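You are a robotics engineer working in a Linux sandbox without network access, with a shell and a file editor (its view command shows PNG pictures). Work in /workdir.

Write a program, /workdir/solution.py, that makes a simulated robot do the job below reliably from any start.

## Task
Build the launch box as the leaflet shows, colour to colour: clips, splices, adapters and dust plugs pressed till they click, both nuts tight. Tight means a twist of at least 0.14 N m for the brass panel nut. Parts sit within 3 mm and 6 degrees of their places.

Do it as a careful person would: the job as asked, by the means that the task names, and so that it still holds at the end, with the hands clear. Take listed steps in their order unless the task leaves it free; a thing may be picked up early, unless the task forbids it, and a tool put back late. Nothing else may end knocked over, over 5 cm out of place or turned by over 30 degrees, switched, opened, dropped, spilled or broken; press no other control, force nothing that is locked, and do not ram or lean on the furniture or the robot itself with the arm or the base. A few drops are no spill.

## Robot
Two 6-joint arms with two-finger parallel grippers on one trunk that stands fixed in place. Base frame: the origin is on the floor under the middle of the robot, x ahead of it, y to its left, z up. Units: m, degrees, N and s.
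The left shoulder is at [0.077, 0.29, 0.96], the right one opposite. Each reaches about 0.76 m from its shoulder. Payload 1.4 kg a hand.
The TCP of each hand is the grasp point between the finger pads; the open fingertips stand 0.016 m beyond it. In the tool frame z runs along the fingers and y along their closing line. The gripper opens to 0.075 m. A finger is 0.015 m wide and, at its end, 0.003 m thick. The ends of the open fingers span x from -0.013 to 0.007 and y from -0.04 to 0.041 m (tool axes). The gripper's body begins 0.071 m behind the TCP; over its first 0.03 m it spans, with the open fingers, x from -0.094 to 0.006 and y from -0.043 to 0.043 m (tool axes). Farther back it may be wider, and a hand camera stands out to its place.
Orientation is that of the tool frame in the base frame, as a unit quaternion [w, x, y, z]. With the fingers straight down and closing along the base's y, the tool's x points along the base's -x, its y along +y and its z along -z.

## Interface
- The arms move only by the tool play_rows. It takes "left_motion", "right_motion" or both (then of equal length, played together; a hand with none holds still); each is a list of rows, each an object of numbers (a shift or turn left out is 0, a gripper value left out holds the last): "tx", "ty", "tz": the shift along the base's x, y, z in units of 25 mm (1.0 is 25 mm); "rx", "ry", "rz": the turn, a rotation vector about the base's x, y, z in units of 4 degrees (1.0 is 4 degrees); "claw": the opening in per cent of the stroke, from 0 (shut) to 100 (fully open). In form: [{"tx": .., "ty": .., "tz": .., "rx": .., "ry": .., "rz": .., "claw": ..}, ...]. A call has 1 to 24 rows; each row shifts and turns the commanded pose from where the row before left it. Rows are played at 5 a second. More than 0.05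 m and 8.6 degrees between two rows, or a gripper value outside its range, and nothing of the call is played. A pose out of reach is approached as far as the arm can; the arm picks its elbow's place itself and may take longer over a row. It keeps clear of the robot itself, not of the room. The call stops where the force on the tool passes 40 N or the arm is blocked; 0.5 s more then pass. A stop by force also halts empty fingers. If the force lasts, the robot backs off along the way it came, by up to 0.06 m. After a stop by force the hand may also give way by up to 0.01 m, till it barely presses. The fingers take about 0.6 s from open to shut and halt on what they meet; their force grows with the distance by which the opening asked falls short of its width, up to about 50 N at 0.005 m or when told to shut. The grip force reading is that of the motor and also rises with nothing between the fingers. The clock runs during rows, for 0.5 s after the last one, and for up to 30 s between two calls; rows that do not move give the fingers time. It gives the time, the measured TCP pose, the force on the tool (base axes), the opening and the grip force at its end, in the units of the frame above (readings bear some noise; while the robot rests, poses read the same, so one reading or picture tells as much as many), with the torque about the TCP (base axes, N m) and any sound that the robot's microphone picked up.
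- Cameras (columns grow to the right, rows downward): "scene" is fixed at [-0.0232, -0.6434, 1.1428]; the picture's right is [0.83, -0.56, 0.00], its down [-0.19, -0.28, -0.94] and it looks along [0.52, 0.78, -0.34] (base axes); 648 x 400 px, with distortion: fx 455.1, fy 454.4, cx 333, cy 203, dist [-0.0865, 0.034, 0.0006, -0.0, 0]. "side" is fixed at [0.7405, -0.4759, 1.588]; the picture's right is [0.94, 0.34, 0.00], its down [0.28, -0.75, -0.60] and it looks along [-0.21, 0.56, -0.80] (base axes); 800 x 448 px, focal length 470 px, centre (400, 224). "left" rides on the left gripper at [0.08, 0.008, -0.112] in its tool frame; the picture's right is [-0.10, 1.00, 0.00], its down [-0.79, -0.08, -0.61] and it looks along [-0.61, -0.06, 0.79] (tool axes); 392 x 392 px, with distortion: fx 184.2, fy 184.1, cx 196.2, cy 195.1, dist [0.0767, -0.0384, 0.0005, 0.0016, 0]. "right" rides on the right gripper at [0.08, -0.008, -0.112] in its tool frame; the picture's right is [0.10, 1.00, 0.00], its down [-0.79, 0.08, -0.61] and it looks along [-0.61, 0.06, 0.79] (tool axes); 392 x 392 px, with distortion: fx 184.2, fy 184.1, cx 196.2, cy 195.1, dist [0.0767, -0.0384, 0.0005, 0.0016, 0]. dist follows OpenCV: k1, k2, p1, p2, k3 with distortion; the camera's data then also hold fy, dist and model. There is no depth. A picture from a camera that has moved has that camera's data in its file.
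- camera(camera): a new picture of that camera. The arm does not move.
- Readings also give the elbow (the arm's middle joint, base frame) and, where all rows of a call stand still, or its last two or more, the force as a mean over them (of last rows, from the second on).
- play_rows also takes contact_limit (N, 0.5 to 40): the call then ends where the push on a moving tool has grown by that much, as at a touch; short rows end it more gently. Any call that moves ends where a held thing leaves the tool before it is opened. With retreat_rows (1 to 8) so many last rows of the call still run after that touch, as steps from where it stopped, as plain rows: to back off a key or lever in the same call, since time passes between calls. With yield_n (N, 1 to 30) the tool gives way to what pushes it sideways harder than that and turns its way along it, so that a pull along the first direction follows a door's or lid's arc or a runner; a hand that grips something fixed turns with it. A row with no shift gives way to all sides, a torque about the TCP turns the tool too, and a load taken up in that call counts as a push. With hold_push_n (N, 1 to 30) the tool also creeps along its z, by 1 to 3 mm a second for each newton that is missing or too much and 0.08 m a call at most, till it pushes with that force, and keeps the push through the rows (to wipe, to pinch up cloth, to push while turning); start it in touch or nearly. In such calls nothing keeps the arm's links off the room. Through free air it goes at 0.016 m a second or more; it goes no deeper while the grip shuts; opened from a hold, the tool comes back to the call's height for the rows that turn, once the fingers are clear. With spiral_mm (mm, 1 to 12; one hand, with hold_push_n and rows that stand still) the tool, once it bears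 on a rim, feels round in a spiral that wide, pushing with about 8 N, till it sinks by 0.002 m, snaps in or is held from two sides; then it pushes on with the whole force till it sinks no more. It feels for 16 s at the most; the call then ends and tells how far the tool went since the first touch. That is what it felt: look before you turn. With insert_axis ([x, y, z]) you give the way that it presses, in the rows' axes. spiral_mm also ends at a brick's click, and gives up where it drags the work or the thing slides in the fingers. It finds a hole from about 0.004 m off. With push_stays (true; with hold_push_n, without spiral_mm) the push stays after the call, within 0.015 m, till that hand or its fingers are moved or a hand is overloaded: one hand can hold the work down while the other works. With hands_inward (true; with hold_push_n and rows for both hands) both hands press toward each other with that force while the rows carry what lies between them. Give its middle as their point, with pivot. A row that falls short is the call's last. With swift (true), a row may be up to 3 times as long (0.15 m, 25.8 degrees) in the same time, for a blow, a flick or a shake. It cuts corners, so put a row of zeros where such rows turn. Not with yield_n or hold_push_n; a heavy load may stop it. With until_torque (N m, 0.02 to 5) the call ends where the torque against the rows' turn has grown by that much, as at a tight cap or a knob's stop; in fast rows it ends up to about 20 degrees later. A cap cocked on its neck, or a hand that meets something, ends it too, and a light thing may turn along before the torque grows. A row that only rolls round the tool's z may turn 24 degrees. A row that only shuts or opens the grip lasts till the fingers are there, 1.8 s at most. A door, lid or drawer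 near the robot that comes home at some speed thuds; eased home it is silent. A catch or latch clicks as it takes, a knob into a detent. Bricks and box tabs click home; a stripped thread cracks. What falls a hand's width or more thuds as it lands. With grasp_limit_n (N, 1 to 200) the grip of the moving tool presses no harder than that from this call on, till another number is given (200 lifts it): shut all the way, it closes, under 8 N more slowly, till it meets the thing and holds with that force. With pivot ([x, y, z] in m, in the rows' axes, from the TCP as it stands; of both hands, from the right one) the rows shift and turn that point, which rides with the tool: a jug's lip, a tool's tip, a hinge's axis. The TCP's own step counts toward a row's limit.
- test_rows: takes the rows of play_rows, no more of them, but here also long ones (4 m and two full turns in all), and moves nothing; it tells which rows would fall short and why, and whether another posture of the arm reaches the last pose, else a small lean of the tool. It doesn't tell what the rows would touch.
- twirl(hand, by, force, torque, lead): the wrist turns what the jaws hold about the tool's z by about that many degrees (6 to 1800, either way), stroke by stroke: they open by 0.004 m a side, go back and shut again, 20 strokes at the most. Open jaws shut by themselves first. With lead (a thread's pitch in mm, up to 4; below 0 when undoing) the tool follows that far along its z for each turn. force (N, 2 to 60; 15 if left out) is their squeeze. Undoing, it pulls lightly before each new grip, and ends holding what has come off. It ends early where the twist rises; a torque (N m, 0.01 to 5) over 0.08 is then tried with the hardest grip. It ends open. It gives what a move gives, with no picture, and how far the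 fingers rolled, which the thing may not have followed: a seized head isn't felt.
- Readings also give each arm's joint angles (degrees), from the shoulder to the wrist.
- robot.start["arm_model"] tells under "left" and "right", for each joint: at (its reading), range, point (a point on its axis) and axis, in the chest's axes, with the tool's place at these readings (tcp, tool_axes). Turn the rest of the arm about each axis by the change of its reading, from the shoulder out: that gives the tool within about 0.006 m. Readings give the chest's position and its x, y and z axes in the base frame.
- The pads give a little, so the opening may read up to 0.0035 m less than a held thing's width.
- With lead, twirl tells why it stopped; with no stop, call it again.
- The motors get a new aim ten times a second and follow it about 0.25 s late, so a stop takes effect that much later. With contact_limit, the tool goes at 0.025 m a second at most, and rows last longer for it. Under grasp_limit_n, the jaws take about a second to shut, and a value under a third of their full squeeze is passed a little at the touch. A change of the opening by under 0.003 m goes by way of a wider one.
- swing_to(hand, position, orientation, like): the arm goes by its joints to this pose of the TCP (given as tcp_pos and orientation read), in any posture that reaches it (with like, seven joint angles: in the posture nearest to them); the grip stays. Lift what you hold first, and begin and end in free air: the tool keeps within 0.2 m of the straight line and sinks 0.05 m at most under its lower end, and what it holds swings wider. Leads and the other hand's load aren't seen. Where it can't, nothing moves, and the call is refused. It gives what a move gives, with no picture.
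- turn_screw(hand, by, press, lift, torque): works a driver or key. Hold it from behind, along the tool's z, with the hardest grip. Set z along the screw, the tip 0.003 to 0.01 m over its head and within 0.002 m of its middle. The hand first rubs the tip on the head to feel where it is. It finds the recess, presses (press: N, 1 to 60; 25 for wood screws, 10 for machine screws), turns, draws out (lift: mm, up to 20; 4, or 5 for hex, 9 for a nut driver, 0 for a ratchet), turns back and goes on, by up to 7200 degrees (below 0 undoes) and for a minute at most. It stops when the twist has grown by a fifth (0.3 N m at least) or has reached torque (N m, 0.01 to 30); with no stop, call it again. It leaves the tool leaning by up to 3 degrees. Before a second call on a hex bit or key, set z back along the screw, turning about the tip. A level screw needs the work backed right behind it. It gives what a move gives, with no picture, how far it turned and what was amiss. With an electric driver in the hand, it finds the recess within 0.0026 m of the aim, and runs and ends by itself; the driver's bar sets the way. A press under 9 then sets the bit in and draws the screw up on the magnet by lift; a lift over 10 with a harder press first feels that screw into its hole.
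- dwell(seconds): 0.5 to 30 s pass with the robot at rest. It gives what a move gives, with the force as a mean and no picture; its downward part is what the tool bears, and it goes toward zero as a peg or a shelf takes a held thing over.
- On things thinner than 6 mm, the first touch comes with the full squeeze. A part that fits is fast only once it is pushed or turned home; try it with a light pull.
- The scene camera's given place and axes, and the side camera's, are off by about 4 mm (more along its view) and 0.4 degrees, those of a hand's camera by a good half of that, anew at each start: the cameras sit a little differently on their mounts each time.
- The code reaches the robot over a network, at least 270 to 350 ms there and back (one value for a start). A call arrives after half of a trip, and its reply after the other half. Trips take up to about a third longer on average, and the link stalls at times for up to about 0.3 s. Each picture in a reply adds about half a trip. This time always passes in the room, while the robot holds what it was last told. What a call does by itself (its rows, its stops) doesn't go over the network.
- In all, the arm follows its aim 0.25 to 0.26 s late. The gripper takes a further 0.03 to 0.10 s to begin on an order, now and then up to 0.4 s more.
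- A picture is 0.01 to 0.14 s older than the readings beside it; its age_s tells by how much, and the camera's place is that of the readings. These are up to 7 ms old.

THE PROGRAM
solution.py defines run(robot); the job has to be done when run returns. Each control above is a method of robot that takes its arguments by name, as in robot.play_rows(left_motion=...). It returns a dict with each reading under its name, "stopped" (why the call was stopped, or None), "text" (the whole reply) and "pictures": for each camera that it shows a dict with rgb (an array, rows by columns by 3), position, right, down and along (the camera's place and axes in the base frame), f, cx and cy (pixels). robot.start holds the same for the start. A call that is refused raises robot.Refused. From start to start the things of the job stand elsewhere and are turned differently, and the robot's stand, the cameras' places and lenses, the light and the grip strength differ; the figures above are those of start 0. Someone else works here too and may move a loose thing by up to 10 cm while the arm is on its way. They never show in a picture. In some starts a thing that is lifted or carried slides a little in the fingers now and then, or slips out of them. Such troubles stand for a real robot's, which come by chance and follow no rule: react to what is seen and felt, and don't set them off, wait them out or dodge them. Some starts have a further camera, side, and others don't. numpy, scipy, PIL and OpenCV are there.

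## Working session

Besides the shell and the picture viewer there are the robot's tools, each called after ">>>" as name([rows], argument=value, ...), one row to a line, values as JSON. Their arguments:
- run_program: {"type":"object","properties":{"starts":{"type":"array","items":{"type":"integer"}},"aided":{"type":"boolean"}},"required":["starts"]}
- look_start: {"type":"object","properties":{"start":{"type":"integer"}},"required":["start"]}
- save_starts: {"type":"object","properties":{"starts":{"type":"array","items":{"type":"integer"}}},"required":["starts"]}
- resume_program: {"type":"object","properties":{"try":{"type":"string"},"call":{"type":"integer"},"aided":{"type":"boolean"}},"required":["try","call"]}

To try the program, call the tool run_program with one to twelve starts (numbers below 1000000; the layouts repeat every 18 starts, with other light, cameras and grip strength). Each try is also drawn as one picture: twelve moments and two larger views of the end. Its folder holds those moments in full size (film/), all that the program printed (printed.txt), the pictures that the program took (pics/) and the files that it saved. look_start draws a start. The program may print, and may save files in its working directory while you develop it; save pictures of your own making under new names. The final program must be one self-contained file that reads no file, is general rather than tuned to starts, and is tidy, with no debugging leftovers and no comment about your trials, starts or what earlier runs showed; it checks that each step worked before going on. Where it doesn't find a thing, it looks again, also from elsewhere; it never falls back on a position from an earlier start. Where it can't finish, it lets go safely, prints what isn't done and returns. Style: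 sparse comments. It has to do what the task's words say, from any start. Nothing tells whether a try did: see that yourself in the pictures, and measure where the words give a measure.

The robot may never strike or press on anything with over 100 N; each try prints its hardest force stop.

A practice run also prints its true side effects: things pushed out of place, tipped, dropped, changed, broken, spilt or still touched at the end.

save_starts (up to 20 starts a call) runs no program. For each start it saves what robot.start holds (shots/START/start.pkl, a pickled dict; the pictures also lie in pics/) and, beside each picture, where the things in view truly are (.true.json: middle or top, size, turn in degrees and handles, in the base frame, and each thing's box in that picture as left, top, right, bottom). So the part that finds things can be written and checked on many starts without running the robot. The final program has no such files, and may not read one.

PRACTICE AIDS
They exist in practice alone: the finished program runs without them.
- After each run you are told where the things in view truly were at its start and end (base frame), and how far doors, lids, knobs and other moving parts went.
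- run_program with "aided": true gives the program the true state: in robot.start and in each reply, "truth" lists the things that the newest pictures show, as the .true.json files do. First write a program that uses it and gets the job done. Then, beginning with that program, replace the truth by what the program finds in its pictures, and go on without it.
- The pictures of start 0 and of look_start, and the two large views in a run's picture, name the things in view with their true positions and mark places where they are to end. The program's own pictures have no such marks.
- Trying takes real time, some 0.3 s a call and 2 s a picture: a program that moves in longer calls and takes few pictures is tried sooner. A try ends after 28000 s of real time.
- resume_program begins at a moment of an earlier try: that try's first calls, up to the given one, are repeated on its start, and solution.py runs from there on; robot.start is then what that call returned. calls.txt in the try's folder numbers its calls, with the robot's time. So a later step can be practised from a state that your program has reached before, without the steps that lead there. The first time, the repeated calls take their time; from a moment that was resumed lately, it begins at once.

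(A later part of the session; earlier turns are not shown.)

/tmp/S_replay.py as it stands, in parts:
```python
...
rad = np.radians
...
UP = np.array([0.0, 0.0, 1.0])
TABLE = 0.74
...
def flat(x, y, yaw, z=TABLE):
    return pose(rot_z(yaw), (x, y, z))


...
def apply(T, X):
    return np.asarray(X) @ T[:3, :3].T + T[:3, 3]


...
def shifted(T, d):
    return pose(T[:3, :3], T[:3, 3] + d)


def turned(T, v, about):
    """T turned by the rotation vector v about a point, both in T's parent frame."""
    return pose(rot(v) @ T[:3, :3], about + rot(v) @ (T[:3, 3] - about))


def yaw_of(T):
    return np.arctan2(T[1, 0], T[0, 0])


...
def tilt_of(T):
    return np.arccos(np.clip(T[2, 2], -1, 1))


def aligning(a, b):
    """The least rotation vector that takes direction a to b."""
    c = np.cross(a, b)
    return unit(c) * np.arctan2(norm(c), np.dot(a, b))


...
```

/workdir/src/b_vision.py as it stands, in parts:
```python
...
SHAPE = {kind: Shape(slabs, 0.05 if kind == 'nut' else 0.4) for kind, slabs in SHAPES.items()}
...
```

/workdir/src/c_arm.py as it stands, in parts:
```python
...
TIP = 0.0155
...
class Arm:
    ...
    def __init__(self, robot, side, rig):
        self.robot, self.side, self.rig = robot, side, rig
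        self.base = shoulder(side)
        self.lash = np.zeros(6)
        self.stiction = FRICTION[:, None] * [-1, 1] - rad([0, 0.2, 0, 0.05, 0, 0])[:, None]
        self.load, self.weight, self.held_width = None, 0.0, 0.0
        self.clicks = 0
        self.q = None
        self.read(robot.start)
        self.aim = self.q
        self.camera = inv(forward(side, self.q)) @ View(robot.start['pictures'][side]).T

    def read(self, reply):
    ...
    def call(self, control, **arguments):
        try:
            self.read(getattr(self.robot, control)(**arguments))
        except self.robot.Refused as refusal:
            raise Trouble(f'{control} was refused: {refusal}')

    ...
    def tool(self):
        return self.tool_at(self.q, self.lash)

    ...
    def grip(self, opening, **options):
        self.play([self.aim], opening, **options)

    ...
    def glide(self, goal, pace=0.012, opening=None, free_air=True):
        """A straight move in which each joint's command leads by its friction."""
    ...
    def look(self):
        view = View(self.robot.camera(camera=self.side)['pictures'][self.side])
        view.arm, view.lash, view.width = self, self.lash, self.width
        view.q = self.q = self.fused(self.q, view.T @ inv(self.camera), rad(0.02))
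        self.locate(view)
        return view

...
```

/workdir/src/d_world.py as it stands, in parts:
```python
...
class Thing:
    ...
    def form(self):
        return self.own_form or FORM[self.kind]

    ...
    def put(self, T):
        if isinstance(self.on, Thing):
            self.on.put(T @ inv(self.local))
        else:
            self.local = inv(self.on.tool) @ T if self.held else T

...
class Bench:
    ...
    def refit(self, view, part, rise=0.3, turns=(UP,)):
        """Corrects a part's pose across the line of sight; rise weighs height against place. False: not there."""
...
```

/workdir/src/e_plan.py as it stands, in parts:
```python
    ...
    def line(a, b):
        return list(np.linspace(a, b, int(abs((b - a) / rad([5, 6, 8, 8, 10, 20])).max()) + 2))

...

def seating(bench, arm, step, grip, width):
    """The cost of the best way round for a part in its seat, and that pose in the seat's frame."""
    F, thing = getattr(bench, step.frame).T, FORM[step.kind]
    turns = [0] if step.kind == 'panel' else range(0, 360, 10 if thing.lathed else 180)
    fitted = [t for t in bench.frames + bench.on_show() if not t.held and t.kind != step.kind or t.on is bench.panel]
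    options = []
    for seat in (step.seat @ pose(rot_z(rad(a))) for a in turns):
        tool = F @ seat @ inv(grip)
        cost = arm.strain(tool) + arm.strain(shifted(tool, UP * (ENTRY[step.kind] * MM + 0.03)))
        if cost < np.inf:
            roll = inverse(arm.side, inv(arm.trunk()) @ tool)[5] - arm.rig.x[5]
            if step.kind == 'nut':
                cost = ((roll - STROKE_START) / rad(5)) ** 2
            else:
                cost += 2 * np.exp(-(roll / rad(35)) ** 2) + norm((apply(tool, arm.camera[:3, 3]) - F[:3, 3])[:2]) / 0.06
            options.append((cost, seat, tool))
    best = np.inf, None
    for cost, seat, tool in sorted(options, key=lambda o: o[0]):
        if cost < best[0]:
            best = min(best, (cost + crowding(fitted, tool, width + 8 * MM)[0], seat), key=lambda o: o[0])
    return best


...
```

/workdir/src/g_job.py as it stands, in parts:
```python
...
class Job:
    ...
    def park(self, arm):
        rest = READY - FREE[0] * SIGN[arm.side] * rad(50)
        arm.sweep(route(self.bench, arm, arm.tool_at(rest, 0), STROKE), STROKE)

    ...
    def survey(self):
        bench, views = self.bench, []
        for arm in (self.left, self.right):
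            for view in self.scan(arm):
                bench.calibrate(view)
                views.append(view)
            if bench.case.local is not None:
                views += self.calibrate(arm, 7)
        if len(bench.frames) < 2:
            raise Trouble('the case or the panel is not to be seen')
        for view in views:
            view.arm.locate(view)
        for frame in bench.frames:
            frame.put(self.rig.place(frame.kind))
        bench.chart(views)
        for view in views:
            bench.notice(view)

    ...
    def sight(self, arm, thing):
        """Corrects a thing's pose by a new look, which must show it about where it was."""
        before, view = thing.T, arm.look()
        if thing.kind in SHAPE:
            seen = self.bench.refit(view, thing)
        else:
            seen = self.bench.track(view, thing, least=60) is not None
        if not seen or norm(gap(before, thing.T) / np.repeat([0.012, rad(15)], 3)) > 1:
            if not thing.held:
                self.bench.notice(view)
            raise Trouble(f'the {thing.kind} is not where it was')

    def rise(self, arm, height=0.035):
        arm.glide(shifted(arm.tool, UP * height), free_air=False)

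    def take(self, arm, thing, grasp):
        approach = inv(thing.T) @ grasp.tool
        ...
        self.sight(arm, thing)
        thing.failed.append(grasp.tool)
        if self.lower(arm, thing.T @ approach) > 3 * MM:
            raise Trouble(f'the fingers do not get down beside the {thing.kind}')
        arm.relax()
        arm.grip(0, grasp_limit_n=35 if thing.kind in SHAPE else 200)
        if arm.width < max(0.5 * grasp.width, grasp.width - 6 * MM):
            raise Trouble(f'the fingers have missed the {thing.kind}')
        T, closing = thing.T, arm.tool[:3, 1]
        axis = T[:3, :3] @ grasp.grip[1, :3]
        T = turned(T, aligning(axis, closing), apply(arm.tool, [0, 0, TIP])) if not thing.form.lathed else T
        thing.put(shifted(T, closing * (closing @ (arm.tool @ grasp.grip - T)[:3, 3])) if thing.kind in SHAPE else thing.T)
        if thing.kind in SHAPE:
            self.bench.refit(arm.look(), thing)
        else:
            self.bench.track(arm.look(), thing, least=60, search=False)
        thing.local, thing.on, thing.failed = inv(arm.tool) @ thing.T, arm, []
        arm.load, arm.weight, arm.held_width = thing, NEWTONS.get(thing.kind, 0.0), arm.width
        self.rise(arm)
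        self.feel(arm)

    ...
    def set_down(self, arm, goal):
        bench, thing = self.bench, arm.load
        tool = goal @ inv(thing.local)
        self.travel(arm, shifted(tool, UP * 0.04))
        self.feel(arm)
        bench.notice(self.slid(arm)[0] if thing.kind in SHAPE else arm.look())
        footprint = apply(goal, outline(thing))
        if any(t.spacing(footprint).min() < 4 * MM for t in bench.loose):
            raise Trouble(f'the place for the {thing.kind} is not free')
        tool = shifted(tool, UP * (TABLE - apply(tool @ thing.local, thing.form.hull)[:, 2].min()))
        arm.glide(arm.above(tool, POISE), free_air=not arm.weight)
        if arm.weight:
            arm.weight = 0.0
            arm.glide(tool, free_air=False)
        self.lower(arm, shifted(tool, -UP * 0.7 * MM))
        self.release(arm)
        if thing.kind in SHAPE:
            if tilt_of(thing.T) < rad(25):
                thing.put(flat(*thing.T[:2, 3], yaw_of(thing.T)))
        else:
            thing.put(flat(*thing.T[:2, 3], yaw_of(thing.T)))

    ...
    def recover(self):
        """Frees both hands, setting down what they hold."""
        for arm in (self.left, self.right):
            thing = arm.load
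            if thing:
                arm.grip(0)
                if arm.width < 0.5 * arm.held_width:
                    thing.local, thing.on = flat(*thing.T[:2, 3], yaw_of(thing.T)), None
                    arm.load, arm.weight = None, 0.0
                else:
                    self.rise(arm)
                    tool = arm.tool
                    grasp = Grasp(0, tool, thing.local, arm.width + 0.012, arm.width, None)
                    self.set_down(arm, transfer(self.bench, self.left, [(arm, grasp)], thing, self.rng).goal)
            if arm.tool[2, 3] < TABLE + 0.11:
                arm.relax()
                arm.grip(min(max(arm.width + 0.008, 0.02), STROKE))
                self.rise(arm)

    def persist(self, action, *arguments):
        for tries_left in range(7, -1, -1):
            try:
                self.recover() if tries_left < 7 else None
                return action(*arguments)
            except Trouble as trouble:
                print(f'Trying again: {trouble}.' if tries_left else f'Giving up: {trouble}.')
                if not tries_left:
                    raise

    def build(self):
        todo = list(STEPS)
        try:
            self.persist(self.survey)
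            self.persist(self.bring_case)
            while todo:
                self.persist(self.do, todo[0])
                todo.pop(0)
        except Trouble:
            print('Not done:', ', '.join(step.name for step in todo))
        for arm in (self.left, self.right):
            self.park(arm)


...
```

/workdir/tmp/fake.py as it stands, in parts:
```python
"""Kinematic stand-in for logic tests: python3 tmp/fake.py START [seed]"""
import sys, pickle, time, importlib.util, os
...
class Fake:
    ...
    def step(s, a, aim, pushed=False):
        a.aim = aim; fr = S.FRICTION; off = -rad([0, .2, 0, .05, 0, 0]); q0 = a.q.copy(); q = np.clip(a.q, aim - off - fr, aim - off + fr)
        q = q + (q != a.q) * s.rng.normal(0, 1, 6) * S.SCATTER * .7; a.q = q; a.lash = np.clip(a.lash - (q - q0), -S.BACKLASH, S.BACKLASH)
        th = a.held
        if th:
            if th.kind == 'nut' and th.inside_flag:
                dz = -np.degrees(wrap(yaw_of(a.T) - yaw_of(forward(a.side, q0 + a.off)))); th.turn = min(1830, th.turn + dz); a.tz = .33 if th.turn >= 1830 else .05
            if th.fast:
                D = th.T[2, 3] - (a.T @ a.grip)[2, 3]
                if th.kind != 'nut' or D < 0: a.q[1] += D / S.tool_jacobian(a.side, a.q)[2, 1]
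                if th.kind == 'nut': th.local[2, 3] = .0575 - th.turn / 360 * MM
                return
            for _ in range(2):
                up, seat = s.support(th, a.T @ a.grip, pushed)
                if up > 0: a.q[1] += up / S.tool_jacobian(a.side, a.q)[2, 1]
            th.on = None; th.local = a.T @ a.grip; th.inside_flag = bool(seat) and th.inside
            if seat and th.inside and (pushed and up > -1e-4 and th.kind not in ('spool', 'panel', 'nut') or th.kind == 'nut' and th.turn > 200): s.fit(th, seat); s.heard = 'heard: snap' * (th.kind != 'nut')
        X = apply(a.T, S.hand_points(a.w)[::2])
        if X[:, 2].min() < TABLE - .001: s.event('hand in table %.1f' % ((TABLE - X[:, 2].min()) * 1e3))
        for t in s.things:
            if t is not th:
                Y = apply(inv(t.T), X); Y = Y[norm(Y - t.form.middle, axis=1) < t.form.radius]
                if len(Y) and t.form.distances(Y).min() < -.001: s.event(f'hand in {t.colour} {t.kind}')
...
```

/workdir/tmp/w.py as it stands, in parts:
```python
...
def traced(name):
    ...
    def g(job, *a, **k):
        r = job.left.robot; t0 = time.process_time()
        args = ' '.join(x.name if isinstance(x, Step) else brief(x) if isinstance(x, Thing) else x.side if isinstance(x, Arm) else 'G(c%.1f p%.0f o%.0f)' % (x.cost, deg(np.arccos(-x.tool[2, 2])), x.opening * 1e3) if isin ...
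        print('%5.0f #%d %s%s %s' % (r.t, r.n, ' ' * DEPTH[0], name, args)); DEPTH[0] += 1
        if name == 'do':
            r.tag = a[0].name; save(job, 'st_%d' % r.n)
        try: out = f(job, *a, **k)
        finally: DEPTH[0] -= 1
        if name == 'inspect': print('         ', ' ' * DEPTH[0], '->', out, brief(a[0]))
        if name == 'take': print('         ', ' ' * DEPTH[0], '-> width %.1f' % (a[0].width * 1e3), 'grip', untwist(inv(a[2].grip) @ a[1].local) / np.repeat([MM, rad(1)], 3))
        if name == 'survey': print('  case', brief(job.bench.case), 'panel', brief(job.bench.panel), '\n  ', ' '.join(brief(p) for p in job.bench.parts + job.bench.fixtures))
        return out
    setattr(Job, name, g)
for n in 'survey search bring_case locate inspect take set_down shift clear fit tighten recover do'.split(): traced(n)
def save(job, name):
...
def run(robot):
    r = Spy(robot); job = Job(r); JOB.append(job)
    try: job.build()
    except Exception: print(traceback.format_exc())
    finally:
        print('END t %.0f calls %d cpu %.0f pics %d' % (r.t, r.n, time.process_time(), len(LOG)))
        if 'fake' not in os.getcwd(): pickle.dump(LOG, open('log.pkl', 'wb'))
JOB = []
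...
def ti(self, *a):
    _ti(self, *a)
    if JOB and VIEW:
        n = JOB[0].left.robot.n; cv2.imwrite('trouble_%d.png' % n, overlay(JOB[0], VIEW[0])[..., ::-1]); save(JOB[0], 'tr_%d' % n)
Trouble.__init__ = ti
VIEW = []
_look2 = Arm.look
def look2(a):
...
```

```bash
cd /workdir; python3 - <<'P'
def sub(f,a,b,n=1):
    s=open(f).read(); assert s.count(a)>=1,(f,a); open(f,'w').write(s.replace(a,b) if n==0 else s.replace(a,b,n))
f='tmp/fake.py'
sub(f,"if th.kind != 'nut' or D < 0: a.q[1]","a.q[1]")
f='src/g_job.py'
sub(f,"""        if thing.kind in SHAPE:
            if tilt_of(thing.T) < rad(25):
                thing.put(flat(*thing.T[:2, 3], yaw_of(thing.T)))
        else:
            thing.put(flat(*thing.T[:2, 3], yaw_of(thing.T)))
""","""        if tilt_of(thing.T) < rad(25):
            thing.put(flat(*thing.T[:2, 3], yaw_of(thing.T)))
""")
sub(f,"""        T, closing = thing.T, arm.tool[:3, 1]
        axis = T[:3, :3] @ grasp.grip[1, :3]
        T = turned(T, aligning(axis, closing), apply(arm.tool, [0, 0, TIP])) if not thing.form.lathed else T
        thing.put(shifted(T, closing * (closing @ (arm.tool @ grasp.grip - T)[:3, 3])) if thing.kind in SHAPE else thing.T)
        if thing.kind in SHAPE:
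            self.bench.refit(arm.look(), thing)
""","""        if thing.kind in SHAPE:
            thing.put(pinched(thing, arm.tool, grasp.grip))
            self.bench.refit(arm.look(), thing)
""")
sub(f,"""            try:
                self.recover() if tries_left < 7 else None
                return action(*arguments)
""","""            try:
                self.recover()
                return action(*arguments)
""")
sub(f,"""        for arm in (self.left, self.right):
            self.park(arm)

""","""        self.persist(self.withdraw)

""")
sub(f,"""    def build(self):""","""    def withdraw(self):
        for arm in (self.left, self.right):
            self.park(arm)

    def build(self):""")
sub(f,"""        for arm in (self.left, self.right):
            thing = arm.load
            if thing:
                arm.grip(0)""","""        for arm in (self.left, self.right):
            thing = arm.load
            if thing:
                arm.grip(0)""")
sub(f,"            if arm.tool[2, 3] < TABLE + 0.11:\n","            if arm.tool[2, 3] < TABLE + 0.11 and not arm.clear:\n")
sub(f,"""        arm.glide(shifted(arm.tool, UP * height), free_air=False)
""","""        arm.glide(shifted(arm.tool, UP * height), free_air=False)
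        arm.clear = True
""")
f='src/c_arm.py'
sub(f,"        self.clicks = 0\n","        self.clicks, self.clear = 0, True\n")
sub(f,"""        try:
            self.read(getattr(self.robot, control)(**arguments))
""","""        self.clear = False
        try:
            self.read(getattr(self.robot, control)(**arguments))
""")
f='src/e_plan.py'
sub(f,"""def seating(bench""","""def pinched(part, tool, grip):
    \"\"\"A part's pose once the fingers have turned and drawn it into line.\"\"\"
    T, closing = part.T, tool[:3, 1]
    if not part.form.lathed:
        T = turned(T, aligning(T[:3, :3] @ grip[1, :3], closing), apply(tool, [0, 0, TIP]))
    return shifted(T, closing * (closing @ (tool @ grip - T)[:3, 3]))


def seating(bench""")
f='tmp/w.py'
sub(f,"        n = JOB[0].left.robot.n;","        NT.append(1); n = JOB[0].left.robot.n;")
sub(f,"VIEW = []\n","VIEW = []; NT = []; MAXT = [6, 2600]\nclass Enough(Exception): pass\n")
sub(f,"        if name == 'do':\n","        if name in ('do', 'search') and (len(NT) >= MAXT[0] or r.t > MAXT[1]): raise Enough()\n        if name == 'do':\n")
sub(f,"    except Exception: print(traceback.format_exc())","    except Enough: print('ENOUGH')\n    except Exception: print(traceback.format_exc())")
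sub(f,"fit tighten recover do'","fit tighten do'")
P
./mk.sh tmp/dev.py tmp/w.py; export OMP_NUM_THREADS=1 OPENBLAS_NUM_THREADS=1; pkill -f fake.py; (timeout 300 python3 tmp/fake.py 3 > /tmp/f3.txt 2>&1 &) ; timeout 300 python3 tmp/fake.py 2 > /tmp/f2.txt 2>&1; grep -v -e '-> ' -e inspect /tmp/f2.txt | cut -c1-120 | sed -n '/fit nut 1/,$p' | head -70; tail -n 2 /tmp/f3.txt | cut -c1-200
```

```text
2326 solution.py
  655 #394  fit nut 1
         touch 1 aim [0. 0.] at [-0.15 -0.  ] rot [ 0.11  0.15 -1.35] sunk -0.4 F [0 0 0] J6 -99 yaw -146
         touch 2 aim [-0.5  0. ] at [0.95 0.52] rot [-0.36 -0.64  0.1 ] sunk 0.3 F [0 0 0] J6 -100 yaw -145
   [fake] 704 fitted brass nut
  712 #420   tighten case/None(391,504,0.0 y89 t0) 
  ! 491 play_rows torque []
  ! 500 play_rows torque []
  889 #504 do nut 2
  901 #510  shift nut/3(615,-98,0.0 y-0 t0)
  901 #510   take right nut/3(615,-98,0.0 y-0 t0) G(c1.4 p28 o37)
  913 #520   set_down right 
  937 #532  take left nut/3(370,78,0.0 y2 t0) G(c1.1 p0 o37)
  949 #541  fit nut 2
         touch 1 aim [0. 0.] at [ 0.31 -0.26] rot [ 0.03 -0.05  0.35] sunk -0.3 F [0 0 0] J6 -93 yaw -132
         touch 2 aim [-0.5  0. ] at [-0.22  0.27] rot [-0.03 -0.05 -3.5 ] sunk -0.6 F [0 0 0] J6 -89 yaw -136
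 1003 #564   tighten case/None(390,504,0.0 y89 t0) 
  ! 632 play_rows torque []
  ! 640 play_rows torque []
 1174 #644 do blue adapter
 1182 #649  shift adapter/6(391,-320,0.0 y72 t0)
 1182 #649   take right adapter/6(391,-320,0.0 y72 t0) G(c0.2 p0 o27)
 1197 #659   set_down right 
 1221 #671  take left adapter/6(341,26,0.0 y141 t0) G(c3.6 p0 o27)
 1233 #680  fit blue adapter
         touch 1 aim [0. 0.] at [-0.51  2.95] rot [0.88 0.43 0.  ] sunk 6.4 F [0 0 0] J6 105 yaw 1
   [fake] 1251 fitted blue adapter
  ! 690 play_rows None ['heard: snap']
 1257 #694 do green adapter
 1269 #699  shift adapter/4(504,-397,0.0 y102 t0)
 1269 #699   take right adapter/4(504,-397,0.0 y102 t0) G(c0.3 p10 o27)
 1284 #709   set_down right 
 1311 #722  take left adapter/4(339,27,0.0 y40 t0) G(c3.2 p0 o27)
 1324 #732  fit green adapter
         touch 1 aim [0. 0.] at [-1.61  2.45] rot [ 0.68  0.51 -0.03] sunk 6.6 F [0 0 0] J6 -60 yaw -179
   [fake] 1339 fitted green adapter
  ! 740 play_rows None ['heard: snap']
 1345 #744 do beige adapter
 1354 #749  shift adapter/3(364,-245,0.0 y136 t0)
 1354 #749   take right adapter/3(364,-245,0.0 y136 t0) G(c0.4 p10 o27)
 1365 #758   set_down right 
 1389 #770  take left adapter/3(349,17,0.0 y76 t0) G(c2.9 p0 o27)
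 1403 #779  fit beige adapter
         touch 1 aim [0. 0.] at [ 1.42 -2.16] rot [-0.72 -0.57  0.14] sunk 7.7 F [0 0 0] J6 -57 yaw -178
   [fake] 1425 fitted beige adapter
  ! 790 play_rows None ['heard: snap']
 1431 #794 do teal adapter
 1440 #799  shift adapter/5(532,-116,0.0 y9 t0)
 1440 #799   take right adapter/5(532,-116,0.0 y9 t0) G(c0.5 p20 o27)
 1454 #809   set_down right 
 1479 #822  take left adapter/5(364,61,0.0 y62 t0) G(c2.9 p0 o27)
 1494 #832  fit teal adapter
         touch 1 aim [0. 0.] at [-0.09  0.29] rot [ 0.7   0.22 -0.55] sunk -0.7 F [0 0 0] J6 -52 yaw 180
         touch 2 aim [-0.25  0.25] at [ 2.51 -2.76] rot [-0.31 -0.65 -0.22] sunk 8.1 F [0 0 0] J6 -52 yaw -180
   [fake] 1520 fitted teal adapter
  ! 847 play_rows None ['heard: snap']
 1526 #851 do blue dust plug
 1536 #856  shift plug/6(636,-218,0.0 y41 t0)
 1536 #856   take right plug/6(636,-218,0.0 y41 t0) G(c1.5 p36 o22)
 1549 #866   set_down right 
 1577 #879  take left plug/6(394,100,0.0 y30 t0) G(c3.9 p0 o22)
 1589 #888  fit blue dust plug
         touch 1 aim [0. 0.] at [ 0.48 -1.65] rot [-0.73 -0.22  0.02] sunk 5.0 F [0 0 0] J6 103 yaw 2
   [fake] 1601 fitted blue plug
  ! 895 play_rows None ['heard: snap']
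 1607 #899 do green dust plug
 1618 #904  shift plug/4(428,-140,0.0 y100 t0)
 1618 #904   take right plug/4(428,-140,0.0 y100 t0) G(c0.2 p10 o22)
 1631 #913   set_down right 
 1655 #925  take left plug/4(349,40,0.0 y31 t0) G(c3.5 p0 o22)
 1667 #935  fit green dust plug
         touch 1 aim [0. 0.] at [0.06 3.38] rot [ 1.   -0.18  0.38] sunk 7.4 F [0 0 0] J6 88 yaw 1
   [fake] 1304 fitted blue adapter
```

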